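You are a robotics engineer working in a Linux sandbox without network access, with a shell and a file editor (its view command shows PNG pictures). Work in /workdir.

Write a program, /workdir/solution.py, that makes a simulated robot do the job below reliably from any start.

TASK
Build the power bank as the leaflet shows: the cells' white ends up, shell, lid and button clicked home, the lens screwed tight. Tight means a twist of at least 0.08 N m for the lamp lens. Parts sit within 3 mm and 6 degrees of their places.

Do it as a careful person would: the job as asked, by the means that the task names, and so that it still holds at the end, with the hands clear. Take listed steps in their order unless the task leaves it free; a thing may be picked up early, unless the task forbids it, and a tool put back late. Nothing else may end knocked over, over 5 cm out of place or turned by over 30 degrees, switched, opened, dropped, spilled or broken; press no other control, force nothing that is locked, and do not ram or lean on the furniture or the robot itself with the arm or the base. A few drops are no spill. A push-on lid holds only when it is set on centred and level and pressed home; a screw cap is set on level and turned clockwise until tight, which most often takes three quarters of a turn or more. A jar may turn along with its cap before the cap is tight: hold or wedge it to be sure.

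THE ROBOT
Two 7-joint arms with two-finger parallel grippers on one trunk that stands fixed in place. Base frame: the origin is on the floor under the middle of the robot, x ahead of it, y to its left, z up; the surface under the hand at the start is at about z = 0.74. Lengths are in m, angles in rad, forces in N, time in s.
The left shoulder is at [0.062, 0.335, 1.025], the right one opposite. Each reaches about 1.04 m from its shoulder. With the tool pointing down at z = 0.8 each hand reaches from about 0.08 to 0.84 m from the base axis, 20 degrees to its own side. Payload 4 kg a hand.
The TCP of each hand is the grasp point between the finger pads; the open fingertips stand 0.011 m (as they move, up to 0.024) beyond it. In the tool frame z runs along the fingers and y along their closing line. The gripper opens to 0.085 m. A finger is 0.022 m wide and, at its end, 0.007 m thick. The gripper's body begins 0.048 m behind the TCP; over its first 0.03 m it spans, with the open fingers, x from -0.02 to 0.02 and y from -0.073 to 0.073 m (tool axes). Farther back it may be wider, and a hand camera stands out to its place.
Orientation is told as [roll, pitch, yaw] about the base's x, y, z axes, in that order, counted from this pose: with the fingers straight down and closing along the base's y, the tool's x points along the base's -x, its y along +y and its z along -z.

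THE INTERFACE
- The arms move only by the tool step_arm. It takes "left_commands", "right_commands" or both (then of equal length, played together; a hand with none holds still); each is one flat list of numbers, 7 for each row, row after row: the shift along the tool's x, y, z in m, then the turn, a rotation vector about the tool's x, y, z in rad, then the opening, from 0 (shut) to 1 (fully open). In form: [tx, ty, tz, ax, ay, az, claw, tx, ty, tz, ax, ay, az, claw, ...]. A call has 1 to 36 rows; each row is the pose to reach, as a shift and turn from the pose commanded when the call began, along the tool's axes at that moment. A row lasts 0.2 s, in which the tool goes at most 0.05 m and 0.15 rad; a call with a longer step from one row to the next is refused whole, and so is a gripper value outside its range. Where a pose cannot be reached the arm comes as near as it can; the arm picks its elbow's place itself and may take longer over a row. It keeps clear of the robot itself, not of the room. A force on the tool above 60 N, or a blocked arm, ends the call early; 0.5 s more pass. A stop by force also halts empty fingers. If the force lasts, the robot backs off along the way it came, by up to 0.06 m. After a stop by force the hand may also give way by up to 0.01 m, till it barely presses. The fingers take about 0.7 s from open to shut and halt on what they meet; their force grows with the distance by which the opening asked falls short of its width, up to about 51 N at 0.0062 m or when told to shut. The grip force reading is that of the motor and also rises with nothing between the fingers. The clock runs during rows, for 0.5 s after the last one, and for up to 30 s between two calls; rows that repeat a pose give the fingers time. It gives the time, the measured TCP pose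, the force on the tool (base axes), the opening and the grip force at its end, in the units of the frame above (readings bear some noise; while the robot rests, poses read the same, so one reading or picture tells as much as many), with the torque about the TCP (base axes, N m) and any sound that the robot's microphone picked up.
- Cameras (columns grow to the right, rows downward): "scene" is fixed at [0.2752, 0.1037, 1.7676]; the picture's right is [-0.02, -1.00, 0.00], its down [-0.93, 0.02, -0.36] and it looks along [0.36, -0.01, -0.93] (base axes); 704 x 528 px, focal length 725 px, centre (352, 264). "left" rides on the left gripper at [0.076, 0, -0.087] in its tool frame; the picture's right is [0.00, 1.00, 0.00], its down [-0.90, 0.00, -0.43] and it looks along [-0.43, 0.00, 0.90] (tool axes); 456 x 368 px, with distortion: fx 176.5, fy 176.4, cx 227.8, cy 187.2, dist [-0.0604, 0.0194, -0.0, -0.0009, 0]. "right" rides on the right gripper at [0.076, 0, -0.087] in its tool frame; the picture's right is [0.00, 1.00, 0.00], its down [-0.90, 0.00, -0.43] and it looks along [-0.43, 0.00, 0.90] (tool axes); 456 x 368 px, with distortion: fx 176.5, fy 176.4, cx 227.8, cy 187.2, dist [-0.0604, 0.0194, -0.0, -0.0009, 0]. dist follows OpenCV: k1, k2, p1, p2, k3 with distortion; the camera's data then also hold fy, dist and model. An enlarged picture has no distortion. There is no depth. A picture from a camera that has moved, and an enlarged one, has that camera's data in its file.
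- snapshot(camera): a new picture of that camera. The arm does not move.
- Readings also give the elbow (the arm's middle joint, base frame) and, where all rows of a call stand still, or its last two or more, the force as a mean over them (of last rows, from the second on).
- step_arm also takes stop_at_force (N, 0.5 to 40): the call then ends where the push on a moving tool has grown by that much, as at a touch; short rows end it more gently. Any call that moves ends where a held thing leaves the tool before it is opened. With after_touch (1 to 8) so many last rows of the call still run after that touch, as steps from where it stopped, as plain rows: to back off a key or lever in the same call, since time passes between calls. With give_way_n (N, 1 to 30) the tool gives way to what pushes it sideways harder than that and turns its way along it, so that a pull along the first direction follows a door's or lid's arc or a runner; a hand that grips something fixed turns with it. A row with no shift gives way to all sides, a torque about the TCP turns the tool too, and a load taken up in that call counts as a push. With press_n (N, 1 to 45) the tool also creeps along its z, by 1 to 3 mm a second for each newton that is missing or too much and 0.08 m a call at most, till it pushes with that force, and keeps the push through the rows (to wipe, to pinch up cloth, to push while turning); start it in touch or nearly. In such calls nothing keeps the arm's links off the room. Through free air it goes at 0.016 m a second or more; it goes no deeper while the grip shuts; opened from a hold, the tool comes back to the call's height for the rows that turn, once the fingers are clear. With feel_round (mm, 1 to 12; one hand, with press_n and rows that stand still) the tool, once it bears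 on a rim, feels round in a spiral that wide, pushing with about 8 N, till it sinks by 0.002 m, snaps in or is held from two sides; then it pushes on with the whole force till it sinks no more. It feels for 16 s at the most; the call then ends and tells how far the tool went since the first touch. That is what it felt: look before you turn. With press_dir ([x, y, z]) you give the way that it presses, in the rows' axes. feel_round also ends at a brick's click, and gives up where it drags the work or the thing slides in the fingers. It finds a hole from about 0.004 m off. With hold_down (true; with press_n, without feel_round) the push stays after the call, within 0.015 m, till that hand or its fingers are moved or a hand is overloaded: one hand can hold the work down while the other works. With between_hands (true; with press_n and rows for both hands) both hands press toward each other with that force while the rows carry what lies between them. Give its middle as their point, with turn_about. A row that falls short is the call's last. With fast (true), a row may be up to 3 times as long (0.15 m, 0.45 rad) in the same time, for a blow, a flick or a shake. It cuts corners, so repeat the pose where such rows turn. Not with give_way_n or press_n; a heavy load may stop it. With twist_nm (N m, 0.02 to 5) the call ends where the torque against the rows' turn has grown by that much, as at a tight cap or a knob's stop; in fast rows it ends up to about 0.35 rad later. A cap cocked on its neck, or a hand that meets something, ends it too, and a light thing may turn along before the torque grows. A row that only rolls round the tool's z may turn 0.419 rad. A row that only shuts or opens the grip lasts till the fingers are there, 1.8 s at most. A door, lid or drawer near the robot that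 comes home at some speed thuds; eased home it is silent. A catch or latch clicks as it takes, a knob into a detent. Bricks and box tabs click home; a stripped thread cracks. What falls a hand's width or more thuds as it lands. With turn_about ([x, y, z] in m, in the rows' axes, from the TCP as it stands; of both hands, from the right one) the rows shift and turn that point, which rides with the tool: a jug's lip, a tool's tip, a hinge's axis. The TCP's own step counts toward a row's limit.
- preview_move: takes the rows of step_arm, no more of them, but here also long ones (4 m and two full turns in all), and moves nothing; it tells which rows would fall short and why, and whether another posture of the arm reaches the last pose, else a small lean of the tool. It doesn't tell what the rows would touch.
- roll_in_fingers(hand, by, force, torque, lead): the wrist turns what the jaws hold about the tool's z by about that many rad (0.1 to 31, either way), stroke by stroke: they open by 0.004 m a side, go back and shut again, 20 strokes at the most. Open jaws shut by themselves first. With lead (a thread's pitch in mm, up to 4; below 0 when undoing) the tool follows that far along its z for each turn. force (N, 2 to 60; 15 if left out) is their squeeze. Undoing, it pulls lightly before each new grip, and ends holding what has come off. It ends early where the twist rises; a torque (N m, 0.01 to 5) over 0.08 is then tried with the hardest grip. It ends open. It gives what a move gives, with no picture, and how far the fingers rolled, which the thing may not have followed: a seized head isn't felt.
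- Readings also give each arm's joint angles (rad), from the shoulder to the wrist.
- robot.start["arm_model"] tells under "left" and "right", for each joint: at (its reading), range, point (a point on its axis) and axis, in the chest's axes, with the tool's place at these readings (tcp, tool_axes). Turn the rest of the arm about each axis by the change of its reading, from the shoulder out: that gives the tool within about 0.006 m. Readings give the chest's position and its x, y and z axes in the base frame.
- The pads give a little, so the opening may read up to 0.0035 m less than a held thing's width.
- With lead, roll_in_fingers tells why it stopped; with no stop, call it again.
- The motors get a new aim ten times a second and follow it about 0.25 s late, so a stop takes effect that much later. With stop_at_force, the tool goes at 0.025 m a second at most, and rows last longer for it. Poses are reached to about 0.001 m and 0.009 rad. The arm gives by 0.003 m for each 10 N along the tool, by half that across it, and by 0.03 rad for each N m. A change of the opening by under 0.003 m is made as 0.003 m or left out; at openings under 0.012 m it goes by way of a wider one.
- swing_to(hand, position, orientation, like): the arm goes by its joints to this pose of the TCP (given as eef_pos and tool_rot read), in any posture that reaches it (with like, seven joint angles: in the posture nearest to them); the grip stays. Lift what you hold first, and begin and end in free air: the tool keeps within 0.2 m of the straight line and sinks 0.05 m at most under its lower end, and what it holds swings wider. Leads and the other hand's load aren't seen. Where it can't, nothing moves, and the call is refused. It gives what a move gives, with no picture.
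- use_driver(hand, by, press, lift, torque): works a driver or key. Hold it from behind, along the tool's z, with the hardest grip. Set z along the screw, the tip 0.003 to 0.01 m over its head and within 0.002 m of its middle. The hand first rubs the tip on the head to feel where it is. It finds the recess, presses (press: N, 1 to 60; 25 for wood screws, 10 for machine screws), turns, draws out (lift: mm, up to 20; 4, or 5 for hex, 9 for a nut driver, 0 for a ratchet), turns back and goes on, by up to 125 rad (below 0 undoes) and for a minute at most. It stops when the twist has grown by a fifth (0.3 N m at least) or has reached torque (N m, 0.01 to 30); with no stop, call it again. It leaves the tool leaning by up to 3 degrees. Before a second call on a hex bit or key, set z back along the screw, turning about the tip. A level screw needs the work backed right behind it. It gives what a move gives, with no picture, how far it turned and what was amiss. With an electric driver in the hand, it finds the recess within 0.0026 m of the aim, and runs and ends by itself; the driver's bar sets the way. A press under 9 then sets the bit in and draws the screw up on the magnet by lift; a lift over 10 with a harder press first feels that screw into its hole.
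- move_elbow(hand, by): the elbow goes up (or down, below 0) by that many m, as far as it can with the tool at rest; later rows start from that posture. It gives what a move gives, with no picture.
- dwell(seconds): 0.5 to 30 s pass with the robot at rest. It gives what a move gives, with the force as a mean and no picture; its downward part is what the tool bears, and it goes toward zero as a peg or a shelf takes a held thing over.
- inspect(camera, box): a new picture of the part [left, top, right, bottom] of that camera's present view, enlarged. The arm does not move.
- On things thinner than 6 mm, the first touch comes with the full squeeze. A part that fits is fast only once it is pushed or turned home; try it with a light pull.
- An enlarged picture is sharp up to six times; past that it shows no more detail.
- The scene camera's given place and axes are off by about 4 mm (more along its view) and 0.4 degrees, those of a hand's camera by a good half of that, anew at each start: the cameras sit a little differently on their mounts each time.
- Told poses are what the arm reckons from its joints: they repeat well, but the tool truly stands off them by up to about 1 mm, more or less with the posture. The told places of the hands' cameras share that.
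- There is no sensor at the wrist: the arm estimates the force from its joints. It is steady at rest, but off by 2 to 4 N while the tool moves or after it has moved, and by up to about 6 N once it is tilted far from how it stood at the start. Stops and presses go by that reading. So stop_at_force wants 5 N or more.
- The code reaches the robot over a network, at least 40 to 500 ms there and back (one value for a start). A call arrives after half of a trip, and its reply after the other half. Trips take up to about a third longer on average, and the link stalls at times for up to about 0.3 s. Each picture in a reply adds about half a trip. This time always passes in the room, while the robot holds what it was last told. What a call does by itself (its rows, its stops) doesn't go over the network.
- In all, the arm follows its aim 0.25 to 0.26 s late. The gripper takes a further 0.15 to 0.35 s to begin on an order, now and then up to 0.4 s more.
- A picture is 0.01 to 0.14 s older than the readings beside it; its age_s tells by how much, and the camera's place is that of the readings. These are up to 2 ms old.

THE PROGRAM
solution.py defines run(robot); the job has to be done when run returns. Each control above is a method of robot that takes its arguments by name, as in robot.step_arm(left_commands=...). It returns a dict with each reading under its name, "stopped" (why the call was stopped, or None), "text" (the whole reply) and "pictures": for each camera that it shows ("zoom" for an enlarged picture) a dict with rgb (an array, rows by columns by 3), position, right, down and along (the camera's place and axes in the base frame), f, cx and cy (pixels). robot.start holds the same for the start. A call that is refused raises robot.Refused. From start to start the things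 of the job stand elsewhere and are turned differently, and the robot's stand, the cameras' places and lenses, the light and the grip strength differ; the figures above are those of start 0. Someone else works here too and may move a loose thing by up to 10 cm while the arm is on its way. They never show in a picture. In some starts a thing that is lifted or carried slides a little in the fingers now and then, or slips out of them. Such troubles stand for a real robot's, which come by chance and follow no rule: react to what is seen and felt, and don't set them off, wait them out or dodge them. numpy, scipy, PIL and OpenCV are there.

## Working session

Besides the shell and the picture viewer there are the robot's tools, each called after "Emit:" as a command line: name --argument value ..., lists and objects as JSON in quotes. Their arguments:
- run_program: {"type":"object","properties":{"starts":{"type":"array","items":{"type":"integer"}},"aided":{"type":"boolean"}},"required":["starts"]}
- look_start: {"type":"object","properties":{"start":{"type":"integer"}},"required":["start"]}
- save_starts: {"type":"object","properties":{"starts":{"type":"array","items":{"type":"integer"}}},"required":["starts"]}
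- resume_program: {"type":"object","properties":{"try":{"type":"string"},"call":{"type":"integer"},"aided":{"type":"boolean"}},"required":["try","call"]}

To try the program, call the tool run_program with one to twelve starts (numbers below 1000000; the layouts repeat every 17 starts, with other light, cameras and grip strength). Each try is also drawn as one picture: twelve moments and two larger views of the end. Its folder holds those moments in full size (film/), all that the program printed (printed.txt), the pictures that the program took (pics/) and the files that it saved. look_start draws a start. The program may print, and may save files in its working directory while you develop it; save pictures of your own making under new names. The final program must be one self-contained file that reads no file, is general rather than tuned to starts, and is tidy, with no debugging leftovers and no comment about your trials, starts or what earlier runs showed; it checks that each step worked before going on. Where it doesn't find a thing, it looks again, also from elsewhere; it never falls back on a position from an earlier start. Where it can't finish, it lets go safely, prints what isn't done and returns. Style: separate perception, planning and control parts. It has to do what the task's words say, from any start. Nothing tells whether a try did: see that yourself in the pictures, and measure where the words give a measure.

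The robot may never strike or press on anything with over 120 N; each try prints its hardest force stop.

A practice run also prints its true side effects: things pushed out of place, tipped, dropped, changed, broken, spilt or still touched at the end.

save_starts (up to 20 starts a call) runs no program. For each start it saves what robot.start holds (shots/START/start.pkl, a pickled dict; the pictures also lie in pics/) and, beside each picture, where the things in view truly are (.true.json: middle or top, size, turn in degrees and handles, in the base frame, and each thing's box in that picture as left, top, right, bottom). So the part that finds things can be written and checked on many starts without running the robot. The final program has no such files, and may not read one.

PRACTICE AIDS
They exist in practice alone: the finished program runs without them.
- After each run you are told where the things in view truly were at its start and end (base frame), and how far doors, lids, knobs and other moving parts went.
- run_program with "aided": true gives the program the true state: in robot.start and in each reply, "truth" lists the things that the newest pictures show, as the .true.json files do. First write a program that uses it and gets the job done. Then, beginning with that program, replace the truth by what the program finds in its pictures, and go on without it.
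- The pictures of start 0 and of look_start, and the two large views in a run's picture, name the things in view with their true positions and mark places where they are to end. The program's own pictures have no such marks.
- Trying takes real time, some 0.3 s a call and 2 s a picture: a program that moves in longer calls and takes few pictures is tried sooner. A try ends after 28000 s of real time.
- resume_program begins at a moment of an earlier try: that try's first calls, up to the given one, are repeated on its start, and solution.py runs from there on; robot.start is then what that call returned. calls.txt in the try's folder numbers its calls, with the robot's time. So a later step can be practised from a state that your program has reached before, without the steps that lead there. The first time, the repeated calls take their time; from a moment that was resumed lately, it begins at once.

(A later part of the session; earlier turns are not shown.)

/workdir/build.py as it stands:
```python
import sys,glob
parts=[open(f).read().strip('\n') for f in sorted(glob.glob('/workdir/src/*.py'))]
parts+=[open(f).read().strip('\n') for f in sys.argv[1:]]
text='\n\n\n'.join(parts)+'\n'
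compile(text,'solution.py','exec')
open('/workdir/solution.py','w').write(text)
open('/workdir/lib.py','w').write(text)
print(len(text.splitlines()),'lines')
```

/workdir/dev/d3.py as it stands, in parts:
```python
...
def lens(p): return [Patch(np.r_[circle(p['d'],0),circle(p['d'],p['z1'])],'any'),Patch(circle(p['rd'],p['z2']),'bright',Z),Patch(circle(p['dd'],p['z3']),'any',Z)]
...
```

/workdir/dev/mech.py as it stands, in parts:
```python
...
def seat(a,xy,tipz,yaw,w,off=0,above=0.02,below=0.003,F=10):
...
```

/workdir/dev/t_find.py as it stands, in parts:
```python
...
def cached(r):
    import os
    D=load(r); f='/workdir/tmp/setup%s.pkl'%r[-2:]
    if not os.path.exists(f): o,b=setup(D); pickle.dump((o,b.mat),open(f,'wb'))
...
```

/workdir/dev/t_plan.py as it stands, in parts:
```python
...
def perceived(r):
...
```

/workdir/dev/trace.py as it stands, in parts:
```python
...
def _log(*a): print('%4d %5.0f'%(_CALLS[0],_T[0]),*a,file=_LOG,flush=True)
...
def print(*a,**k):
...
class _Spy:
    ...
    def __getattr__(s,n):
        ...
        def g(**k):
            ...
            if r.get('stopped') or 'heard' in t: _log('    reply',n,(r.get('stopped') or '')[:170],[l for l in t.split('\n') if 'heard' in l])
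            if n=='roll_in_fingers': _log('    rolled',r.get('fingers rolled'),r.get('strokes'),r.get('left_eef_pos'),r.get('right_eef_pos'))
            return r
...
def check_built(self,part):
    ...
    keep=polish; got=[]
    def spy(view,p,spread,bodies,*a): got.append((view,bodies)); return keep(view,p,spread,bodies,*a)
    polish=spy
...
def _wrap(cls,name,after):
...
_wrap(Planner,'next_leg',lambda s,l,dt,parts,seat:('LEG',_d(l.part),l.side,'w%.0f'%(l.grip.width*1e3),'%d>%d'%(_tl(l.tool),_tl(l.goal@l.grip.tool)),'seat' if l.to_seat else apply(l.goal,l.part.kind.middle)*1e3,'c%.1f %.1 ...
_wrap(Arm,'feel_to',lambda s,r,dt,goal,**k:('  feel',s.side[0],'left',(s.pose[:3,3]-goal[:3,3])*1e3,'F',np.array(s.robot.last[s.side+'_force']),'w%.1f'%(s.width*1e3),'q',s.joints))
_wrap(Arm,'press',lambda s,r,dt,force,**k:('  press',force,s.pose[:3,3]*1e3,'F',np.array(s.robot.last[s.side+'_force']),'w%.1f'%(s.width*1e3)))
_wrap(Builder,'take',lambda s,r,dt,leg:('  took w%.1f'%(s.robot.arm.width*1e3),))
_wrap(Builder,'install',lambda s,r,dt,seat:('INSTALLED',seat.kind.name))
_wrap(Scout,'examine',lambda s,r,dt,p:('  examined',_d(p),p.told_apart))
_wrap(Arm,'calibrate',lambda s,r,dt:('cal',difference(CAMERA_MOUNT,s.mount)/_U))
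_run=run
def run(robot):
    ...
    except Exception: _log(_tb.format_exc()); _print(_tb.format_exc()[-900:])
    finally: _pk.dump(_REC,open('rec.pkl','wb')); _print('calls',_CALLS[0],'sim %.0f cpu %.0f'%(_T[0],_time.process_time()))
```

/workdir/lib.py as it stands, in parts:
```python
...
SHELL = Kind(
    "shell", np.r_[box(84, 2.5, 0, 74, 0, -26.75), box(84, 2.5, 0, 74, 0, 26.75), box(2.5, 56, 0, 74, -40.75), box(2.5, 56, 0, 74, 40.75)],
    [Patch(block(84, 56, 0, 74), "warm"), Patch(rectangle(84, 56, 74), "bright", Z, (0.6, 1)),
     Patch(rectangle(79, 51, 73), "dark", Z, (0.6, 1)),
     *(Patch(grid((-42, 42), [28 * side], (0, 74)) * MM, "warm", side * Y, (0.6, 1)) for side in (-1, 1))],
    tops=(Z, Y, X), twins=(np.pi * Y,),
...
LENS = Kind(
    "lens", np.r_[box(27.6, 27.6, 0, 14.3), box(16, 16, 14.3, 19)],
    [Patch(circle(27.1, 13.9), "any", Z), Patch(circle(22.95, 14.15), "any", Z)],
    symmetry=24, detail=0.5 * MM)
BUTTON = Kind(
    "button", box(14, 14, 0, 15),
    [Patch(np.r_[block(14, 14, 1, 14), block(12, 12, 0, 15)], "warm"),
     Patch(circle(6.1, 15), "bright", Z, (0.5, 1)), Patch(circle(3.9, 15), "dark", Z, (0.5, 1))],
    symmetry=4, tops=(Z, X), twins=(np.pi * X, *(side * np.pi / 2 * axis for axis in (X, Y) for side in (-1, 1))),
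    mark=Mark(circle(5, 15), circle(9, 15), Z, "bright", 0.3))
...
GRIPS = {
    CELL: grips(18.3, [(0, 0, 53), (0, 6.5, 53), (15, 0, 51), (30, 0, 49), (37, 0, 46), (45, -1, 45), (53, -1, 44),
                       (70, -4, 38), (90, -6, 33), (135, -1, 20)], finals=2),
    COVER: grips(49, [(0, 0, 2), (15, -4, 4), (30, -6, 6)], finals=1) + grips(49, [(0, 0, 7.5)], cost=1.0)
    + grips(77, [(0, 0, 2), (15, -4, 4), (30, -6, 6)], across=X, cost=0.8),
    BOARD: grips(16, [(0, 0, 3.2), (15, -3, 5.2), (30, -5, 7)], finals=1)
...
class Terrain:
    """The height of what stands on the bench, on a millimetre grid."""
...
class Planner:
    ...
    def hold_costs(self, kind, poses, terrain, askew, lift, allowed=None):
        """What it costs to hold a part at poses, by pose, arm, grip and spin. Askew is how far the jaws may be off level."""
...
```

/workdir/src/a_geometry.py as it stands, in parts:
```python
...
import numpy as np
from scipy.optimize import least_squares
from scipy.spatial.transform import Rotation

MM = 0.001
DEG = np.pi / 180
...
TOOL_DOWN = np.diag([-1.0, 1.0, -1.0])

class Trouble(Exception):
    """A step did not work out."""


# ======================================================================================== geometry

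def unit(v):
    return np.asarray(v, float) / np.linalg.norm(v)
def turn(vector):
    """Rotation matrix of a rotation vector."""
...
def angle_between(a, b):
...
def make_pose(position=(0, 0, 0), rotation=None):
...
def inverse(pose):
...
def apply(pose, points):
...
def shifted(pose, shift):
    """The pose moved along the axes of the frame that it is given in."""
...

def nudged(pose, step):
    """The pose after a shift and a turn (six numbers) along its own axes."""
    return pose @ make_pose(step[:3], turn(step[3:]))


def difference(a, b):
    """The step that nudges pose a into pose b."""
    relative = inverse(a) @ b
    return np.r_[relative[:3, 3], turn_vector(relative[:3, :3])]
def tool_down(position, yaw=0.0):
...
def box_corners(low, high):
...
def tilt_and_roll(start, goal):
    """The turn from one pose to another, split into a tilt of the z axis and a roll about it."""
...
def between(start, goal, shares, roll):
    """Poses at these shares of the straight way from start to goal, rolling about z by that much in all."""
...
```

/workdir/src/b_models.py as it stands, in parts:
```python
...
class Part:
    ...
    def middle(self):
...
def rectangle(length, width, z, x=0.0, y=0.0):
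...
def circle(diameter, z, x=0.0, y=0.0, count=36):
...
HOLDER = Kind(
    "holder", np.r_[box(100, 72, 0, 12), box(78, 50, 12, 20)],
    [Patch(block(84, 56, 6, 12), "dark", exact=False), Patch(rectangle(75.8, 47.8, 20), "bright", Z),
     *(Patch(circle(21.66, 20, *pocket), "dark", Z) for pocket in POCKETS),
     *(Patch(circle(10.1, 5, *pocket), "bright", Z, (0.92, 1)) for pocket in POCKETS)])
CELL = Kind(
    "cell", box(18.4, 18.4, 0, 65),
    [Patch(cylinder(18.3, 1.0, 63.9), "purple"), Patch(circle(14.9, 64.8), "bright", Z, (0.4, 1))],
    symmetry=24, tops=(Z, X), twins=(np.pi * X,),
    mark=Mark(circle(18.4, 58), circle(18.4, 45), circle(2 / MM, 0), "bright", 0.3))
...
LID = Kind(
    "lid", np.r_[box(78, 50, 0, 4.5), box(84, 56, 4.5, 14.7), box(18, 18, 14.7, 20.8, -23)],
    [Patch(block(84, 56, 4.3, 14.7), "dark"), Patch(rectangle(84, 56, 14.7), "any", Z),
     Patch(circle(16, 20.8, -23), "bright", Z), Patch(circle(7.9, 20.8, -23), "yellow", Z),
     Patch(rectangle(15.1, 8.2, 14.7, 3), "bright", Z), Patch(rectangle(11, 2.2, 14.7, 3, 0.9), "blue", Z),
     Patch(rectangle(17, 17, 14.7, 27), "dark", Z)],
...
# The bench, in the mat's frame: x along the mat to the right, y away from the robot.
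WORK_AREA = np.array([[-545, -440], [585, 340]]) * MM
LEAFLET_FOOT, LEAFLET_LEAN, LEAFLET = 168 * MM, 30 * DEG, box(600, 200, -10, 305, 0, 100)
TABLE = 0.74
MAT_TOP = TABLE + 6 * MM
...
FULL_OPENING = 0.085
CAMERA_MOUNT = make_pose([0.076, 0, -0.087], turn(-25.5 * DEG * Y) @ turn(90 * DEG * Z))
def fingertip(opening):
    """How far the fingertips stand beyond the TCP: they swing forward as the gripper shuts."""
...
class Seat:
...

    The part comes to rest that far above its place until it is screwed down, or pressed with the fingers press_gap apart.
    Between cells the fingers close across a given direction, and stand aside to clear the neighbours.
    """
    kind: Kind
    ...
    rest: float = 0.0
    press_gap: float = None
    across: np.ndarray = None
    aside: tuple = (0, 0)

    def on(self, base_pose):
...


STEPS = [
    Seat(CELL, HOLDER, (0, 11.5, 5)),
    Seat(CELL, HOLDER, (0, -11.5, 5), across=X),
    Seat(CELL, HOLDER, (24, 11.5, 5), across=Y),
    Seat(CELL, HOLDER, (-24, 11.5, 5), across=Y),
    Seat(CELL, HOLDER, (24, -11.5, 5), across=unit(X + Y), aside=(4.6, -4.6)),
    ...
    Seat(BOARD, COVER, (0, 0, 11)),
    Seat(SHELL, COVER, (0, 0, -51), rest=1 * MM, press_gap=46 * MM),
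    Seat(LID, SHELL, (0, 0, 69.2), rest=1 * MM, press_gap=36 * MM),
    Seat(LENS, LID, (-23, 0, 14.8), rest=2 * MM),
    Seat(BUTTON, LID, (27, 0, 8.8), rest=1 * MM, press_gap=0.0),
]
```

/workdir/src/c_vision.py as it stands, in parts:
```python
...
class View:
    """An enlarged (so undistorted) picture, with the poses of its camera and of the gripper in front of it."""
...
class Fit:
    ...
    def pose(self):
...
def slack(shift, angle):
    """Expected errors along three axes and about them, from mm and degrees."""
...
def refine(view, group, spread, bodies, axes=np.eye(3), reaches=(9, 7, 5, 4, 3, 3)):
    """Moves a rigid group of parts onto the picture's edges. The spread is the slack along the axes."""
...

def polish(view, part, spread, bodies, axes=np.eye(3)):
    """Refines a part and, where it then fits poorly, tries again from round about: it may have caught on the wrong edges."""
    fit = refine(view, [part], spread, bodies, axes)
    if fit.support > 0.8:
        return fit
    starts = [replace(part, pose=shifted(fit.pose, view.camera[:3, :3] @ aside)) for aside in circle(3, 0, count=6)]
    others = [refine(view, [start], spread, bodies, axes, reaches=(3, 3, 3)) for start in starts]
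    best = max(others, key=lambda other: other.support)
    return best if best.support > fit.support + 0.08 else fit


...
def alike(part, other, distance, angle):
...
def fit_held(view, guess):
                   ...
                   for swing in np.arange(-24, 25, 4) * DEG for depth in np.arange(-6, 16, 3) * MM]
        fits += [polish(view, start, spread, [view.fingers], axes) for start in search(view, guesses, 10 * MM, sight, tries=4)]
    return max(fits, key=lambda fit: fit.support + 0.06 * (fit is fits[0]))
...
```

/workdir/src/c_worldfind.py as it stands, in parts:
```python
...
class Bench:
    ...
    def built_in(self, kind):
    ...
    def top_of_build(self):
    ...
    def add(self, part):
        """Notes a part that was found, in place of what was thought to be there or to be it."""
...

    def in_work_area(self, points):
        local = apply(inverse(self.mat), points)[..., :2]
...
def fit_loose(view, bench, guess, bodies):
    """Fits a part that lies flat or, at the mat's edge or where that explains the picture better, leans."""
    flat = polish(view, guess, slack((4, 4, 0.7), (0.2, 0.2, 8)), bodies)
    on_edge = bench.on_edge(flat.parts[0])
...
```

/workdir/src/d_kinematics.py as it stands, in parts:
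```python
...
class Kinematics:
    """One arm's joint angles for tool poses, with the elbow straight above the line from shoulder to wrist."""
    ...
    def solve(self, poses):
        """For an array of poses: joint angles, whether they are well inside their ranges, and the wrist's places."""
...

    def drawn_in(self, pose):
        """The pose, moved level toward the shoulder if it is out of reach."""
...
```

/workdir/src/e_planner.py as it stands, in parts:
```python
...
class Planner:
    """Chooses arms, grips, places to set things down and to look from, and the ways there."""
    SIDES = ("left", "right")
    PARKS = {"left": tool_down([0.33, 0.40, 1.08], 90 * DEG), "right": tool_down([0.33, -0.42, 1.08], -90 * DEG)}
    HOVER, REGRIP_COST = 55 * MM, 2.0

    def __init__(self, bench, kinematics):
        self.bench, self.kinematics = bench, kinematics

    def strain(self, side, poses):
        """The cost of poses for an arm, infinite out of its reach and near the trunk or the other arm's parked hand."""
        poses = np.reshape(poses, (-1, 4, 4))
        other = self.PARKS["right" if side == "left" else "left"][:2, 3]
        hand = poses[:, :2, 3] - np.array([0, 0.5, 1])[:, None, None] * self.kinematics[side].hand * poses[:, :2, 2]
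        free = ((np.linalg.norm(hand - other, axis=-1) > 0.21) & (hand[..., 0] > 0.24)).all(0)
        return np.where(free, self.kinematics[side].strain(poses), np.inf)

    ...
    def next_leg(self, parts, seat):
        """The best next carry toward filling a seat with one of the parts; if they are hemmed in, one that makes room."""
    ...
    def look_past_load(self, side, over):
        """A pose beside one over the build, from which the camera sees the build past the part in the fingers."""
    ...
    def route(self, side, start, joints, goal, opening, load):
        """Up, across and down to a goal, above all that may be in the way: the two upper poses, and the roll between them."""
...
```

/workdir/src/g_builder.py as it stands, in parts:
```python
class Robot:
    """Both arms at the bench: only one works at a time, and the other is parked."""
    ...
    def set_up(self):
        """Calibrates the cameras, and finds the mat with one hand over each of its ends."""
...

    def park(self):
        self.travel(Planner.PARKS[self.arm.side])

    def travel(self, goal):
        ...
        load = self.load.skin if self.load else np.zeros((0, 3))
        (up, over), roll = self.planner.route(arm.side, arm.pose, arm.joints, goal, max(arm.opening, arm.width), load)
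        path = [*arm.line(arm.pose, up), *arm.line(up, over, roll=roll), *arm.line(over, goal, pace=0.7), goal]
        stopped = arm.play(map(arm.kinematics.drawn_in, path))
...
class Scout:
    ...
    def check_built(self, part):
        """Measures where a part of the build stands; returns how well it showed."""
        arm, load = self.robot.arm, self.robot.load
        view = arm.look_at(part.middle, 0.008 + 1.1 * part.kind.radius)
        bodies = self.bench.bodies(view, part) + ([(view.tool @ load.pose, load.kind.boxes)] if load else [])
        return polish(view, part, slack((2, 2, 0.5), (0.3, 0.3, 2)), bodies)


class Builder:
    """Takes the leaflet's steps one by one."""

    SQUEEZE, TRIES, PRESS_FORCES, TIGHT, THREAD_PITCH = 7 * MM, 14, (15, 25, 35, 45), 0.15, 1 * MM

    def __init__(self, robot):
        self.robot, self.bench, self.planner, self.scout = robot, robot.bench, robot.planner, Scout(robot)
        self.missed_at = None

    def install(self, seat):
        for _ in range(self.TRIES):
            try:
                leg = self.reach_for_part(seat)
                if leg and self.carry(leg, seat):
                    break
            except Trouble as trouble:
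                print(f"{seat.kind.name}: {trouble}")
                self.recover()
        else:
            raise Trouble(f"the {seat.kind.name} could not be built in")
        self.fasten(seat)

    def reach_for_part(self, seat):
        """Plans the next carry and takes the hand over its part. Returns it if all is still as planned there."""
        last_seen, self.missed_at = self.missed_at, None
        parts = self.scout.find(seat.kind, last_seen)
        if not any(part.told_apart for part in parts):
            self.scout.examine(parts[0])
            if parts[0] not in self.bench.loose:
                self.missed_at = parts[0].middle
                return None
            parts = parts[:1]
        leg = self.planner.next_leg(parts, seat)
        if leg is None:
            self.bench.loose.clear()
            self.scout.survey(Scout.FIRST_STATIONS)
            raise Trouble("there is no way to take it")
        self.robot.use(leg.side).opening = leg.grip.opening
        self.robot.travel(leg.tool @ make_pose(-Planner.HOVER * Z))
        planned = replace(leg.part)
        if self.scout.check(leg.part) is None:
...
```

```bash
cd /workdir && python3 - <<'E'
import re
def sub(f,a,b,n=1):
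    s=open(f).read(); assert s.count(a)>=1,(f,a); open(f,'w').write(s.replace(a,b) if n==0 else s.replace(a,b,n))
sub('src/a_geometry.py','from scipy.optimize import least_squares\n','')
sub('src/a_geometry.py','''class Trouble(Exception):
    """A step did not work out."""
''','''class Trouble(Exception):
    """Something did not work out, and may be tried again."""


class Failure(Exception):
    """The job cannot be finished."""
''')
# models
sub('src/b_models.py','WORK_AREA = np.array([[-545, -440], [585, 340]]) * MM\n','WORK_AREA = np.array([[-545, -440], [585, 340]]) * MM\nSIDE_WALL = 610 * MM\n')
sub('src/b_models.py','''    The part comes to rest that far above its place until it is screwed down, or pressed with the fingers press_gap apart.
    Between cells''','''    The part comes to rest that far above its place until it is fastened: by a "push" while it is still held,
    by a "press" of the fingertips, press_gap apart, or by a "screw" thread.
    Between cells''')
sub('src/b_models.py','''    press_gap: float = None
''','''    fastening: str = None
    press_gap: float = 0.0
''')
sub('src/b_models.py','rest=1 * MM, press_gap=46 * MM','rest=1 * MM, fastening="push"')
sub('src/b_models.py','rest=1 * MM, press_gap=36 * MM','rest=1 * MM, fastening="press", press_gap=28 * MM')
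sub('src/b_models.py','(-23, 0, 14.8), rest=2 * MM','(-23, 0, 14.8), rest=2 * MM, fastening="screw"')
sub('src/b_models.py','rest=1 * MM, press_gap=0.0','rest=1 * MM, fastening="press"')
# vision: polish takes a group
sub('src/c_vision.py','''def polish(view, part, spread, bodies, axes=np.eye(3)):
    """Refines a part and, where it then fits poorly, tries again from round about: it may have caught on the wrong edges."""
    fit = refine(view, [part], spread, bodies, axes)
    if fit.support > 0.8:
        return fit
    starts = [replace(part, pose=shifted(fit.pose, view.camera[:3, :3] @ aside)) for aside in circle(3, 0, count=6)]
    others = [refine(view, [start], spread, bodies, axes, reaches=(3, 3, 3)) for start in starts]
''','''def polish(view, group, spread, bodies, axes=np.eye(3)):
    """Refines a group and, where it then fits poorly, tries again from round about: it may have caught on wrong edges."""
    fit = refine(view, group, spread, bodies, axes)
    if fit.support > 0.8:
        return fit
    starts = [[replace(part, pose=shifted(part.pose, view.camera[:3, :3] @ aside)) for part in fit.parts]
              for aside in circle(3, 0, count=6)]
    others = [refine(view, start, spread, bodies, axes, reaches=(3, 3, 3)) for start in starts]
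''')
sub('src/c_vision.py','polish(view, start, spread, [view.fingers], axes)','polish(view, [start], spread, [view.fingers], axes)')
sub('src/c_worldfind.py','polish(view, guess, slack','polish(view, [guess], slack')
sub('src/c_worldfind.py','''    def in_work_area(self, points):''','''    def from_wall(self, points):
        return SIDE_WALL - apply(inverse(self.mat), points)[..., 0]

    def in_work_area(self, points):''')
sub('src/d_kinematics.py','''    def drawn_in(self, pose):''','''    def swung_elbows(self, poses):
        """The elbow's places once it has swung into the plane of shoulder, wrist and tool, as the arm tends to let it."""
        reach = poses[:, :3, 3] - self.hand * poses[:, :3, 2] - self.shoulder
        span = np.linalg.norm(reach, axis=1, keepdims=True)
        along = np.minimum((self.upper ** 2 - self.fore ** 2 + span ** 2) / (2 * span), self.upper)
        outward = np.cross(reach, np.cross(reach, poses[:, :3, 2]))
        outward /= np.linalg.norm(outward, axis=1, keepdims=True) + 1e-12
        return self.shoulder + along * reach / span + np.sqrt(self.upper ** 2 - along ** 2) * outward

    def drawn_in(self, pose):''')
sub('src/e_planner.py','''    PARKS = {"left": tool_down([0.33, 0.40, 1.08], 90 * DEG), "right": tool_down([0.33, -0.42, 1.08], -90 * DEG)}
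    HOVER, REGRIP_COST = 55 * MM, 2.0
''','''    HOVER, ELBOW_ROOM, REGRIP_COST = 55 * MM, 0.14, 2.0
''')
sub('src/e_planner.py','''        self.bench, self.kinematics = bench, kinematics
''','''        self.bench, self.kinematics = bench, kinematics
        right = np.array([0.33, -0.42, 1.08])
        self.parks = {"left": tool_down([0.33, 0.40, 1.08], 90 * DEG),
                      "right": tool_down(right + max(0.2 - bench.from_wall(right), 0) * Y, -90 * DEG)}
''')
sub('src/e_planner.py','''"""The cost of poses for an arm, infinite out of its reach and near the trunk or the other arm's parked hand."""''','''"""The cost of poses for an arm: infinite out of reach, and near the trunk, the wall or the parked hand."""''')
sub('src/e_planner.py','self.PARKS[','self.parks[')
sub('src/e_planner.py','''        return np.where(free, self.kinematics[side].strain(poses), np.inf)''','''        free &= self.bench.from_wall(self.kinematics[side].swung_elbows(poses)) > self.ELBOW_ROOM
        return np.where(free, self.kinematics[side].strain(poses), np.inf)''')
E
cat > src/f_arm.py <<'E'
# ======================================================================================== control

class Arm:
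    """One arm with its gripper and camera."""

    ROW_TIME, ROW_SHIFT, ROW_TURN, CALL_TURN, TOUCH = 0.2, 0.045, 0.14, 2.6, 9.0

    def __init__(self, robot, side):
        self.robot, self.side = robot, side
        chest = make_pose(robot.start["chest position"], np.transpose(robot.start["chest axes"]))
        self.kinematics = Kinematics(robot.start["arm_model"][side], chest)
        self.lens = robot.start["pictures"][side]
        self.mount, self.gains, self.reading_error = CAMERA_MOUNT, np.ones(3), np.zeros(3)
        self.opening, self.snaps = FULL_OPENING, 0
        self._note(robot.start)

    def _note(self, reply):
        rotation = Rotation.from_euler("xyz", reply[self.side + "_tool_rot"]).as_matrix() @ TOOL_DOWN
        self.pose = make_pose(reply[self.side + "_eef_pos"] + self.reading_error, rotation)
        self.joints, self.elbow = np.array(reply[self.side + "_joint angles"]), np.array(reply[self.side + "_elbow"])
        self.width = reply[self.side + "_width"]
        self.snaps += "snap" in reply.get("text", "").partition("heard:")[2]
        return reply

    def _call(self, control, **arguments):
        try:
            return getattr(self.robot, control)(**arguments)
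        except self.robot.Refused as refusal:
            raise Trouble(f"{control} was refused: {refusal}") from None

    def play(self, poses, **guards):
        """Runs the tool through the poses, one a row; returns why it stopped early, if it did."""
        poses, stopped = list(poses), None
        while poses and not stopped:
            step = difference(self.pose, poses[0])
            if np.linalg.norm(step[:3]) > 0.0499 or np.linalg.norm(step[3:]) > 0.1499:
                return "the arm fell short of its path"
            rows = []
            while poses and len(rows) < 36 and np.linalg.norm(difference(self.pose, poses[0])[3:]) < self.CALL_TURN:
                rows += [[*difference(self.pose, poses.pop(0)), self.opening / FULL_OPENING]]
            reply = self._call("step_arm", **{self.side + "_commands": np.ravel(rows).tolist()}, **guards)
            stopped = self._note(reply)["stopped"]
        return stopped

    def line(self, start, goal, pace=1.0, roll=None):
        """Poses, a row apart and easing in and out, on the straight way to a goal."""
        tilt, short_roll = tilt_and_roll(start, goal)
        roll = short_roll if roll is None else roll
        rows = max(distance(start, goal) / self.ROW_SHIFT, np.hypot(np.linalg.norm(tilt), roll) / self.ROW_TURN)
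        speeds = np.r_[0.5, np.ones(int(rows / pace)), 0.5]
        return between(start, goal, np.cumsum(speeds) / speeds.sum(), roll)

    def move(self, goal, pace=1.0, **guards):
        return self.play([*self.line(self.pose, goal, pace), goal], **guards)

    def set_opening(self, opening):
        self.opening = float(np.clip(opening, 0, FULL_OPENING))
        return self.play([self.pose] * 2)

    def feel_to(self, goal, near, speed=0.012):
        """Moves slowly to a goal or until the tool touches something; tells whether it came that near to the goal.

        The force reading is rough, so a touch farther off counts only once it is felt twice at the same place.
        """
        for _ in range(4):
            start = self.pose
            stopped = self.move(goal, speed * self.ROW_TIME / self.ROW_SHIFT, stop_at_force=self.TOUCH) or ""
            if distance(self.pose, goal) < near or distance(self.pose, start) < MM or "force" not in stopped:
                break
        return distance(self.pose, goal) < near

    def press_until_click(self):
        """Presses along the fingers, harder and harder; tells whether something clicked."""
        snaps = self.snaps
        for force in (15, 25, 32, 39, 45):
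            if self.snaps == snaps:
                self.play([self.pose] * 8, press_n=force)
        return self.snaps > snaps

    def screw(self, angle, torque, pitch):
        """Turns what is between the fingers; returns how far, and whether that torque ended it."""
        reply = self._note(self._call("roll_in_fingers", hand=self.side, by=angle, force=15, torque=torque,
                                      lead=float(np.sign(angle) * pitch / MM)))
        return abs(reply["fingers rolled"]), "torque" in (reply["stopped"] or "")

    def swing(self, goal):
        """Goes by the joints into the elbow-up posture at a goal."""
        angles = Rotation.from_matrix(goal[:3, :3] @ TOOL_DOWN).as_euler("xyz")
        self._note(self._call("swing_to", hand=self.side, position=goal[:3, 3].tolist(), orientation=angles.tolist(),
                              like=self.kinematics.solve(goal)[0][0].tolist()))

    def look(self, points):
        """An enlarged picture that takes in the points. Its camera's pose tells the tool's better than the readings do."""
        local = apply(inverse(self.pose @ self.mount), points)
        flat = local[:, :2] / np.maximum(local[:, 2:], 0.3 * np.linalg.norm(local, axis=1, keepdims=True))
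        squared = (flat ** 2).sum(1, keepdims=True).clip(0, 3)
        k1, k2 = self.lens["dist"][:2]
        pixels = self.lens["f"] * flat * (1 + k1 * squared + k2 * squared ** 2) + [self.lens["cx"], self.lens["cy"]]
        full = np.array(self.lens["rgb"].shape[1::-1])
        pixels = pixels.clip(0, full)
        size = full * np.clip((np.ptp(pixels, axis=0) / full).max(), 1 / 6, 1)
        corner = np.clip((pixels.min(0) + pixels.max(0) - size) / 2, 0, full - size)
        window = np.r_[corner, corner + size].round().astype(int).tolist()
        picture = self._call("inspect", camera=self.side, box=window)["pictures"]["zoom"]
        axes = Rotation.from_matrix(np.transpose([picture["right"], picture["down"], picture["along"]])).as_matrix()
        tool = make_pose(picture["position"], axes) @ inverse(CAMERA_MOUNT)
        self.reading_error = self.reading_error + tool[:3, 3] - self.pose[:3, 3]
        self.pose = tool
        return View(picture, tool @ self.mount, tool, self.width, self.gains)

    def look_at(self, point, radius):
        return self.look(point + radius * circle(2 / MM, 0, count=8) @ (self.pose @ self.mount)[:3, :3].T)

    def look_wide(self):
        return self.look(apply(self.pose @ self.mount, rectangle(6, 6, 1)))

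    def calibrate(self):
        """Finds how the camera sits on the gripper."""
        for opening in (0.059, 0.045, 0.07):
            self.set_opening(opening)
            tip, side = fingertip(opening), opening / 2 + 0.016
            pads = box_corners([0.011, -side, tip - 0.045], [0.011, side, tip + 0.006])
            mount = calibrate(self.look(apply(self.pose, pads)), self.width)
            if mount is not None:
                self.mount = mount
                return
        raise Trouble(f"the {self.side} camera does not show its fingers")
E
python3 - <<'E'
def sub(f,a,b,n=1):
    s=open(f).read(); assert s.count(a)>=1,(f,a); open(f,'w').write(s.replace(a,b) if n==0 else s.replace(a,b,n))
import os; os.chdir('/workdir')
sub('src/a_geometry.py','''def nudged(pose, step):
    """The pose after a shift and a turn (six numbers) along its own axes."""
    return pose @ make_pose(step[:3], turn(step[3:]))


def difference(a, b):
    """The step that nudges pose a into pose b."""
''','''def distance(a, b):
    return np.linalg.norm(a[:3, 3] - b[:3, 3])


def difference(a, b):
    """The shift and the turn (six numbers), along the axes of pose a, that take it to pose b."""
''')
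g='src/g_builder.py'
sub(g,'self.travel(Planner.PARKS[self.arm.side])','self.travel(self.planner.parks[self.arm.side])')
sub(g,'''        (up, over), roll = self.planner.route(arm.side, arm.pose, arm.joints, goal, max(arm.opening, arm.width), load)
        path =''','''        (up, over), roll = self.planner.route(arm.side, arm.pose, arm.joints, goal, max(arm.opening, arm.width), load)
        path =''')
sub(g,'''        """Measures where a part of the build stands; returns how well it showed."""
        arm, load = self.robot.arm, self.robot.load
        view = arm.look_at(part.middle, 0.008 + 1.1 * part.kind.radius)
        bodies = self.bench.bodies(view, part) + ([(view.tool @ load.pose, load.kind.boxes)] if load else [])
        return polish(view, part, slack((2, 2, 0.5), (0.3, 0.3, 2)), bodies)
''','''        """Fits a part of the build, along with the close-fitting parts on it."""
        arm, load, built = self.robot.arm, self.robot.load, self.bench.built
        view = arm.look_at(part.middle, 0.008 + 1.1 * part.kind.radius)
        group = [part] + [other for other in built[built.index(part) + 1:] if other.kind is not CELL]
        bodies = self.bench.bodies(view, *group) + ([(view.tool @ load.pose, load.kind.boxes)] if load else [])
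        return polish(view, group, slack((2, 2, 0.5), (0.3, 0.3, 2)), bodies)

    def confirm(self, part):
        """Whether a part that was just built in shows in its place, from where the hand is or else from elsewhere."""
        for bearing in (None, np.pi, np.pi / 2, -np.pi / 2):
            if bearing is None or self.robot.go_and_look(part.middle, 0.2, bearing, 10 * DEG):
                fit = self.check_built(part)
                if fit.support > 0.55 and alike(fit.parts[0], part, 3 * MM, 6 * DEG):
                    return True
        return False
''')
s=open(g).read()
i=s.index('class Builder:')
s=s[:i]+'''class Builder:
    """Takes the leaflet's steps one by one."""

    SQUEEZE, TRIES = 7 * MM, 14
    TIGHT, THREAD_PITCH = 0.15, 1 * MM

    def __init__(self, robot):
        self.robot, self.bench, self.planner, self.scout = robot, robot.bench, robot.planner, Scout(robot)
        self.missed_at = None

    def install(self, seat):
        """Brings a part into its seat, setting it down on the way if need be, and fastens it there."""
        for _ in range(self.TRIES):
            try:
                leg = self.reach_for_part(seat)
                if leg and self.carry(leg, seat):
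                    break
            except Trouble as trouble:
                print(f"{seat.kind.name}: {trouble}")
                self.let_go(self.robot.arm.width + 8 * MM)
        else:
            raise Failure(f"the {seat.kind.name} could not be built in")
        if seat.fastening == "press" and not self.clicked:
            self.press_home(self.bench.built[-1], seat.press_gap)

    def reach_for_part(self, seat):
        """Plans the next carry and takes the hand over its part. Returns it if all is still as planned there."""
        last_seen, self.missed_at = self.missed_at, None
        parts = self.scout.find(seat.kind, last_seen)
        if not any(part.told_apart for part in parts):
            self.scout.examine(parts[0])
            if parts[0] not in self.bench.loose:
                self.missed_at = parts[0].middle
                return None
            parts = parts[:1]
        leg = self.planner.next_leg(parts, seat)
        if leg is None:
            self.bench.loose.clear()
            self.scout.survey(Scout.FIRST_STATIONS)
            raise Trouble("there is no way to take it")
        self.robot.use(leg.side).opening = leg.grip.opening
        self.robot.travel(leg.tool @ make_pose(-Planner.HOVER * Z))
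        planned = replace(leg.part)
        if self.scout.check(leg.part) is None:
            self.missed_at = planned.middle
            return None
        crowded = self.scout.sweep(np.r_[leg.part.middle[:2], MAT_TOP], 0.08)
        unchanged = alike(leg.part, planned, 4 * MM, 6 * DEG) and leg.part.told_apart >= leg.to_seat
        return leg if unchanged and not crowded else None

    def carry(self, leg, seat):
        """Makes one carry; tells whether it put the part in its seat."""
        self.take(leg)
        try:
            self.put_in(leg, seat) if leg.to_seat else self.set_down(leg, leg.goal)
        except Trouble:
            if self.holding(leg.grip):
                self.set_down(leg, leg.part.pose @ leg.spin, unseen=True)
            else:
                self.missed_at = self.robot.arm.pose[:3, 3]
            raise
        return leg.to_seat

    def holding(self, grip):
        return self.robot.load is not None and -4.5 * MM < self.robot.arm.width - grip.width < 2.5 * MM

    def take(self, leg):
        arm, name = self.robot.arm, leg.part.kind.name
        arm.move(leg.tool @ make_pose((5 * MM - Planner.HOVER) * Z))
        if not arm.feel_to(leg.tool, near=2.5 * MM, speed=0.025):
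            raise Trouble(f"the fingers met something on their way to the {name}")
        arm.set_opening(leg.grip.width - self.SQUEEZE)
        self.robot.load = Part(leg.part.kind, inverse(leg.grip.tool), leg.part.told_apart)
        self.bench.loose.remove(leg.part)
        if not self.holding(leg.grip) or arm.move(shifted(arm.pose, 0.02 * Z), pace=0.3):
            self.missed_at = leg.part.middle
            raise Trouble(f"the fingers did not get hold of the {name}")

    def let_go(self, gap):
        arm = self.robot.arm
        arm.set_opening(gap)
        self.robot.load = None
        arm.move(arm.kinematics.drawn_in(arm.pose @ make_pose(-Planner.HOVER * Z)), pace=0.4)

    def set_down(self, leg, goal, unseen=False):
        """Stands the load on the bench."""
        arm, load = self.robot.arm, self.robot.load
        self.robot.travel(shifted(goal @ inverse(load.pose), 0.06 * Z))
        if not unseen:
            if self.scout.sweep(np.r_[apply(goal, load.kind.middle)[:2], MAT_TOP], 0.08):
                raise Trouble("something has come to where it was to be set down")
            self.scout.check_load()
        tool = goal @ inverse(load.pose)
        arm.move(shifted(tool, 0.02 * Z), pace=0.4)
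        arm.feel_to(shifted(tool, -2 * MM * Z), near=5 * MM)
        arm.move(shifted(arm.pose, 1 * MM * Z))
        self.let_go(leg.grip.opening)
        self.bench.add(replace(load, pose=goal))

    def put_in(self, leg, seat):
        """Lowers the load into its seat, fastens it if that is done with it in the fingers, and lets go of it."""
        arm, base = self.robot.arm, self.bench.built_in(seat.base)
        spin = inverse(seat.on(base.pose)) @ leg.goal
        above = self.bench.top_of_build() + 10 * MM
        for _ in range(3):
            snaps = arm.snaps
            goal = self.line_up(seat, base, spin, above)
            tool = goal @ inverse(self.robot.load.pose)
            seated = arm.feel_to(shifted(tool, (seat.rest - 3 * MM) * Z), near=5.5 * MM)
            if not self.holding(leg.grip):
                raise Trouble("it has slipped out of the fingers")
            self.clicked = arm.snaps > snaps
            if seated and seat.fastening == "push":
                seated = self.clicked or arm.press_until_click()
            elif seated and seat.fastening == "screw":
                seated = self.screw_tight(goal, leg.grip)
            if seated:
                break
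            arm.move(shifted(arm.pose, (above - goal[2, 3] + tool[2, 3] - arm.pose[2, 3]) * Z), pace=0.3)
        else:
            raise Trouble("it does not go into its seat")
        self.let_go(leg.grip.width + 8 * MM)
        self.bench.built.append(Part(seat.kind, seat.on(base.pose)))
        if not self.scout.confirm(self.bench.built[-1]):
            self.bench.built.pop()
            raise Trouble("it does not show in its place")

    def line_up(self, seat, base, spin, above):
        """Measures the build and the load, and holds the load at a height over its seat; returns the load's goal."""
        arm, load = self.robot.arm, self.robot.load

        def over(goal):
            return shifted(goal, (above - goal[2, 3]) * Z) @ inverse(load.pose)

        self.robot.travel(self.planner.look_past_load(arm.side, over(seat.on(base.pose) @ spin)))
        goal = seat.on(self.measure_base(base)) @ spin
        arm.move(shifted(over(goal), 8 * MM * Z), pace=0.5)
        self.scout.check_load()
        if angle_between(over(goal)[:3, 2], -Z) > 8 * DEG:
            raise Trouble("it has swung in the fingers")
        arm.move(over(goal), pace=0.3)
        return goal

    def measure_base(self, base):
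        """Brings the build's pose up to date from the part that the next one goes on; returns it as this arm sees it."""
        fit = self.scout.check_built(base)
        if fit.support < 0.45:
            raise Trouble(f"the {base.kind.name} does not show where it was")
        level = make_pose([*fit.pose[:2, 3], base.pose[2, 3]], turn(np.arctan2(fit.pose[1, 0], fit.pose[0, 0]) * Z))
        motion = level @ inverse(base.pose)
        for part in self.bench.built:
            part.pose = motion @ part.pose
        return shifted(level, np.clip(fit.pose[2, 3] - level[2, 3], -1.5 * MM, 1.5 * MM) * Z)

    def screw_tight(self, goal, grip):
        """Takes a new, level grip on the seated load and screws it down. If it binds at once, undoes it again."""
        arm = self.robot.arm
        arm.set_opening(grip.width + 8 * MM)
        arm.move(shifted(goal @ grip.tool, 2 * MM * Z), pace=0.2)
        turned, tight = arm.screw(8 * np.pi, self.TIGHT, self.THREAD_PITCH)
        if tight and turned > 1.5 * np.pi:
            return True
        if tight:
            arm.screw(-turned - np.pi, self.TIGHT, self.THREAD_PITCH)
        arm.set_opening(grip.width - self.SQUEEZE)
        self.robot.load.pose = inverse(grip.tool)
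        return False

    def press_home(self, part, gap):
        """Presses on a part's top with the fingertips until it clicks."""
        arm = self.robot.arm
        top = part.pose[2, 3] + (14.7 * MM if part.kind is LID else part.kind.high[2])
        tool = tool_down([*part.pose[:2, 3], top + fingertip(gap)], np.arctan2(arm.pose[1, 1], arm.pose[0, 1]) - 90 * DEG)
        for _ in range(3):
            snaps = arm.snaps
            arm.set_opening(gap)
            self.robot.travel(shifted(tool, 8 * MM * Z))
            arm.feel_to(shifted(tool, -2 * MM * Z), near=5 * MM)
            clicked = arm.snaps > snaps or arm.press_until_click()
            arm.move(shifted(tool, Planner.HOVER * Z), pace=0.4)
            arm.set_opening(FULL_OPENING)
            if clicked and self.scout.confirm(part):
                return
        raise Failure(f"the {part.kind.name} did not click home")


def run(robot):
    robot, steps = Robot(robot), list(STEPS)
    try:
        robot.set_up()
        builder = Builder(robot)
        builder.scout.survey(Scout.FIRST_STATIONS)
        builder.scout.find(HOLDER)
        while steps:
            builder.install(steps[0])
            steps.pop(0)
    except (Trouble, Failure) as reason:
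        print(f"Stopped: {reason}. Not done: {', '.join(seat.kind.name for seat in steps)}.")
    try:
        robot.park()
    except Trouble as trouble:
        print(f"The hand could not be parked: {trouble}.")
'''
s=s.replace('''    def park(self):
        self.travel(self.planner.parks[self.arm.side])''','''    def park(self):
        if self.planner:
            self.travel(self.planner.parks[self.arm.side])''').replace("        self.missed_at = None\n\n    def install","        self.missed_at, self.clicked = None, False\n\n    def install")
open(g,'w').write(s)
t='dev/trace.py'
sub(t,"def spy(view,p,spread,bodies,*a)","def spy(view,p,spread,bodies,*a)")
sub(t,"_wrap(Arm,'press',lambda s,r,dt,force,**k:('  press',force,s.pose[:3,3]*1e3,'F',np.array(s.robot.last[s.side+'_force']),'w%.1f'%(s.width*1e3)))\n","")
sub(t,"            if n=='roll_in_fingers'","""            if 'press_n' in k:
                sd='left' if 'left_commands' in k else 'right'; _log('  press',k['press_n'],np.array(r[sd+'_eef_pos'])*1e3,'F',np.array(r[sd+'_force']),'w%.1f'%(r[sd+'_width']*1e3))
            if 'right_elbow' in r: _REC.append(dict(call=_CALLS[0],**{x:r[x] for x in r if x.startswith(('left_','right_'))})); _ELB[0]=min(_ELB[0],r['right_elbow'][1])
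            if n=='roll_in_fingers'""")
sub(t,"_REC=[]","_REC=[]; _ELB=[9.]; _MAT=[0.]")
sub(t,"_wrap(Arm,'calibrate'","_wrap(Robot,'set_up',lambda s,r,dt:_MAT.__setitem__(0,s.bench.mat[1,3]))\n_wrap(Arm,'calibrate'")
sub(t,"_time.process_time()))\n","_time.process_time()))\n") 
s=open(t).read().replace("'sim %.0f cpu %.0f'%(_T[0],_time.process_time())","'sim %.0f cpu %.0f elbow-wall %.2f'%(_T[0],_time.process_time(),_ELB[0]-_MAT[0]+.61)").replace("lambda s,r,dt,goal,**k:('  feel',s.side[0],","lambda s,r,dt,goal,**k:('  feel',r,s.side[0],")
open(t,'w').write(s)
E
python3 build.py && cat dev/t_find.py | head -30; ls tmp/*.pkl
```

```text
1647 lines
from off import *
NAMES={'cell holder':HOLDER,'charging board':BOARD,'power bank shell':SHELL,'contact cover':COVER,'power bank lid':LID,'lithium cell':CELL,'power button':BUTTON,'lamp lens':LENS}
def setup(D):
    o={};vs=[]
    for p in D['pics']:
        if p['label']=='full':
            f=[q for q in D['pics'] if q['label']=='fingers' and q['hand']==p['hand']][0]
            o[p['hand']]=(calibrate(mk(f),f['w']),white_balance(mk(p))); vs.append(mk(p,*o[p['hand']]))
    return o,Bench(find_mat(vs))
def cached(r):
    import os
    D=load(r); f='/workdir/tmp/setup%s.pkl'%r[-2:]
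    if not os.path.exists(f): o,b=setup(D); pickle.dump((o,b.mat),open(f,'wb'))
    o,m=pickle.load(open(f,'rb')); return D,o,Bench(m)
if __name__=='__main__':
    ims=[]
    for r in RUNS:
        if r[-2:] not in sys.argv[1:]: continue
        D,o,b=cached(r)
        for p in D['pics']:
            if p['label']=='overview':
                v=mk(p,*o[p['hand']]); im=v.rgb.astype(np.uint8).copy()
                for m,c in zip(colour_masks(v,b).values(),((255,0,255),(255,255,0),(0,255,255),(255,0,0))):
                    cv2.drawContours(im,cv2.findContours(np.uint8(m),cv2.RETR_EXTERNAL,cv2.CHAIN_APPROX_NONE)[0],-1,c,1)
                ims.append(im)
    sheet(ims,4,sc=.9)
tmp/cal13.pkl
tmp/parts17.pkl
tmp/parts19.pkl
tmp/parts20.pkl
tmp/parts21.pkl
tmp/parts22.pkl
tmp/parts23.pkl
tmp/parts25.pkl
tmp/parts26.pkl
tmp/parts27.pkl
tmp/parts28.pkl
tmp/parts29.pkl
tmp/parts31.pkl
tmp/parts32.pkl
tmp/setup17.pkl
tmp/setup19.pkl
tmp/setup20.pkl
tmp/setup21.pkl
tmp/setup22.pkl
tmp/setup23.pkl
tmp/setup25.pkl
tmp/setup26.pkl
tmp/setup27.pkl
tmp/setup28.pkl
tmp/setup29.pkl
tmp/setup31.pkl
tmp/setup32.pkl
```

```bash
cd /workdir && python3 - <<'E'
def sub(f,a,b,n=1):
    s=open(f).read(); assert s.count(a)>=1,(f,a); open(f,'w').write(s.replace(a,b) if n==0 else s.replace(a,b,n))
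g='src/g_builder.py'
sub(g,'''        if not self.scout.confirm(self.bench.built[-1]):
''','''        if not self.fastened and not self.scout.confirm(self.bench.built[-1]):
''')
sub(g,'''            self.clicked = arm.snaps > snaps
            if seated and seat.fastening == "push":
                seated = self.clicked or arm.press_until_click()
            elif seated and seat.fastening == "screw":
                seated = self.screw_tight(goal, leg.grip)
''','''            self.fastened = arm.snaps > snaps
            if seated and seat.fastening == "push":
                seated = self.fastened = self.fastened or arm.press_until_click()
            elif seated and seat.fastening == "screw":
                seated = self.fastened = self.screw_tight(goal, leg.grip)
''')
sub(g,'not self.clicked','not self.fastened'); sub(g,'self.missed_at, self.clicked','self.missed_at, self.fastened')
sub(g,'if clicked and self.scout.confirm(part):','if clicked:')
E
python3 build.py && cd dev && (python3 t_plan.py 17 19 20 21 22 23 > ../tmp/p1.txt & python3 t_plan.py 25 26 27 28 29 31 32 > ../tmp/p2.txt; wait); cat ../tmp/p1.txt ../tmp/p2.txt | sed 's/cel:[lr][0-9.]* //g'
```

```text
1647 lines
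17 12 [cel l w18 15>15 [0.71 0.22]] cov:l0.1 [boa l w16 15>15 [0.71 0.28]] boa:l0.1 she:l0.0 [lid r w56 15>15 [ 0.61 -0.02]] lid:l0.0 [len r w28 6>0 [ 0.56 -0.08]] len:l0.0 but:l0.2 11s
19 12 [cel l w18 0>0 [0.56 0.08]] [cel l w18 15>15 [0.61 0.02]] [cel r w18 0>0 [0.51 0.14]] [cel l w18 53>37 [0.51 0.14]] cov:r0.4 [boa r w16 0>0 [0.56 0.08]] boa:l0.0 [she r w74 0>0 [ 0.61 -0.28]] [she r w2 45>45 [ 0.61 -0.28]] she:r0.0 lid:r0.2 [len l w28 30>30 [ 0.51 -0.16]] len:r0.0 but:r0.0 29s
20 12 [cov l w77 15>15 [0.66 0.28]] cov:l0.0 [boa l w16 15>15 [0.66 0.28]] boa:l0.0 [she l w74 0>0 [ 0.56 -0.08]] [she l w2 45>45 [ 0.56 -0.08]] she:l0.0 [lid r w56 15>15 [ 0.61 -0.02]] lid:l0.1 [len r w28 4>15 [ 0.51 -0.14]] len:l0.0 [but r w14 22>0 [ 0.51 -0.14]] but:l0.0 14s
21 12 [cov l w49 15>15 [0.71 0.13]] cov:l0.1 boa:r0.2 [she l w2 45>45 [ 0.61 -0.17]] she:r0.1 lid:r0.1 len:r0.2 [but r w14 5>0 [ 0.56 -0.29]] [but r w14 45>45 [ 0.61 -0.29]] but:r0.0 11s
22 12 [cel r w18 15>15 [0.66 0.04]] [cel l w18 0>0 [0.51 0.4 ]] [cel l w18 45>45 [0.56 0.4 ]] cov:l0.4 [boa r w16 0>0 [ 0.66 -0.02]] boa:l0.2 she:l0.0 [lid r w56 15>15 [ 0.61 -0.02]] lid:l0.1 len:l0.0 but:l0.0 15s
23 12 [cel r w18 15>15 [0.56 0.05]] [cel l w18 0>0 [0.56 0.35]] [cel r w18 45>45 [0.56 0.35]] cov:l0.1 [boa r w16 30>30 [0.66 0.23]] boa:l0.1 [she r w74 0>0 [ 0.61 -0.07]] [she l w2 45>45 [ 0.61 -0.07]] she:l0.1 [lid r w56 13>15 [ 0.61 -0.07]] lid:l0.0 [len r w28 0>0 [ 0.56 -0.13]] len:l0.0 [but r w14 0>0 [ 0.56 -0.13]] but:l0.0 19s
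25 12 [cel l w18 15>15 [0.66 0.17]] [cov l w49 15>15 [0.71 0.23]] cov:l0.0 [boa r w16 15>15 [ 0.56 -0.13]] boa:l0.0 !!NO PLAN shell [array([ 0.63, -0.02,  0.78])] [lid r w56 0>0 [ 0.61 -0.07]] lid:l0.0 [len r w28 15>15 [ 0.61 -0.07]] len:l0.0 but:l0.0 14s
26 12 [cov l w77 0>0 [0.66 0.23]] cov:l0.0 [boa r w16 0>0 [ 0.51 -0.19]] boa:l0.1 [she r w74 0>0 [ 0.61 -0.07]] [she l w2 45>45 [ 0.61 -0.07]] she:l0.1 lid:r0.2 len:l0.0 but:r0.2 11s
27 12 [cel l w18 0>0 [0.56 0.3 ]] [cel r w18 45>45 [0.56 0.3 ]] cov:l0.0 [boa r w16 0>0 [0.51 0.18]] boa:l0.0 [she r w74 0>0 [ 0.61 -0.18]] [she l w2 45>45 [ 0.61 -0.18]] she:r0.0 [lid l w56 15>15 [ 0.61 -0.12]] lid:r0.0 len:l0.0 but:r0.0 15s
28 12 [cel l w18 15>15 [0.71 0.17]] [cel l w18 0>0 [ 0.56 -0.07]] [cel r w18 45>45 [ 0.56 -0.07]] cov:l0.1 [boa r w16 15>15 [ 0.61 -0.07]] boa:l0.0 [she r w74 30>30 [ 0.61 -0.13]] [she l w2 45>45 [ 0.61 -0.07]] she:l0.1 [lid r w56 13>15 [ 0.61 -0.07]] lid:l0.1 [len r w28 15>15 [ 0.61 -0.07]] len:l0.0 [but r w14 0>0 [ 0.56 -0.19]] [but r w14 45>45 [ 0.56 -0.13]] but:l0.0 27s
29 12 [cel l w18 15>15 [0.71 0.17]] [cel r w18 30>30 [0.71 0.17]] cov:l0.0 [boa r w16 15>15 [0.56 0.23]] boa:l0.1 [she r w74 0>0 [ 0.61 -0.07]] [she l w2 45>45 [ 0.61 -0.07]] she:l0.1 [lid r w56 0>0 [ 0.61 -0.07]] lid:l0.1 len:l0.1 but:l0.0 20s
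31 12 [cel l w18 15>15 [0.71 0.22]] cov:l0.0 [boa r w16 30>30 [0.61 0.28]] boa:l0.0 [she l w74 0>0 [ 0.61 -0.02]] [she l w2 45>45 [ 0.61 -0.02]] she:l0.0 [lid r w56 4>0 [ 0.61 -0.08]] lid:l0.1 [len r w28 15>15 [ 0.61 -0.02]] len:l0.0 but:l0.2 13s
32 12 cov:l0.1 boa:r0.0 [she r w2 45>45 [ 0.56 -0.12]] she:r0.0 lid:r0.1 len:r0.0 but:r0.0 9s
```

```bash
cd /workdir/dev && cat > t1.py <<'E'
from t_plan import *
r=[r for r in RUNS if r.endswith('25')][0]
b,P=perceived(r)
sh=[p for p in b.loose if p.kind is SHELL][0]
print(sh.pose, b.built[0].pose[:3,3])
for seat in STEPS[:8]:
    goal=seat.on(b.built_in(seat.base).pose); b.built.append(Part(seat.kind,goal))
b.loose=[p for p in b.loose if p.kind in(SHELL,LID,LENS,BUTTON)]
for p in b.loose: print(p.kind.name,p.middle)
for room in (0.14,0.0):
  Planner.ELBOW_ROOM=room
  for built in (b.built,b.built[:1]):
    t=Terrain(b,[p for p in b.loose if p is not sh]+built)
    c=P.hold_costs(SHELL,[sh.pose],t,25*DEG,0.06)[0]
    print(room,len(built),[(a,g,round(GRIPS[SHELL][g].width*1e3),round(c[a,g].min(),1)) for a in(0,1) for g in range(c.shape[1]) if np.isfinite(c[a,g].min())])
E
python3 t1.py
```

```text
[[ 0.89 -0.   -0.47  0.65]
 [-0.47 -0.   -0.89  0.01]
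 [ 0.    1.   -0.    0.78]
 [ 0.    0.    0.    1.  ]] [0.65 0.08 0.75]
shell [ 0.63 -0.02  0.78]
button [ 0.45 -0.14  0.75]
lid [ 0.72 -0.24  0.76]
lens [ 0.8  -0.22  0.76]
0.14 9 []
0.14 1 [(0, 24, 74, 0.2), (0, 26, 74, 0.2), (1, 24, 74, 0.2), (1, 25, 74, 0.2), (1, 26, 74, 0.3), (1, 27, 74, 0.3), (1, 30, 74, 0.4), (1, 31, 74, 0.4)]
0.0 9 [(1, 36, 2, 0.3), (1, 37, 2, 0.3)]
0.0 1 [(0, 24, 74, 0.2), (0, 26, 74, 0.2), (1, 24, 74, 0.2), (1, 25, 74, 0.2), (1, 26, 74, 0.3), (1, 27, 74, 0.3), (1, 30, 74, 0.4), (1, 31, 74, 0.4), (1, 36, 2, 0.3), (1, 37, 2, 0.3)]
```

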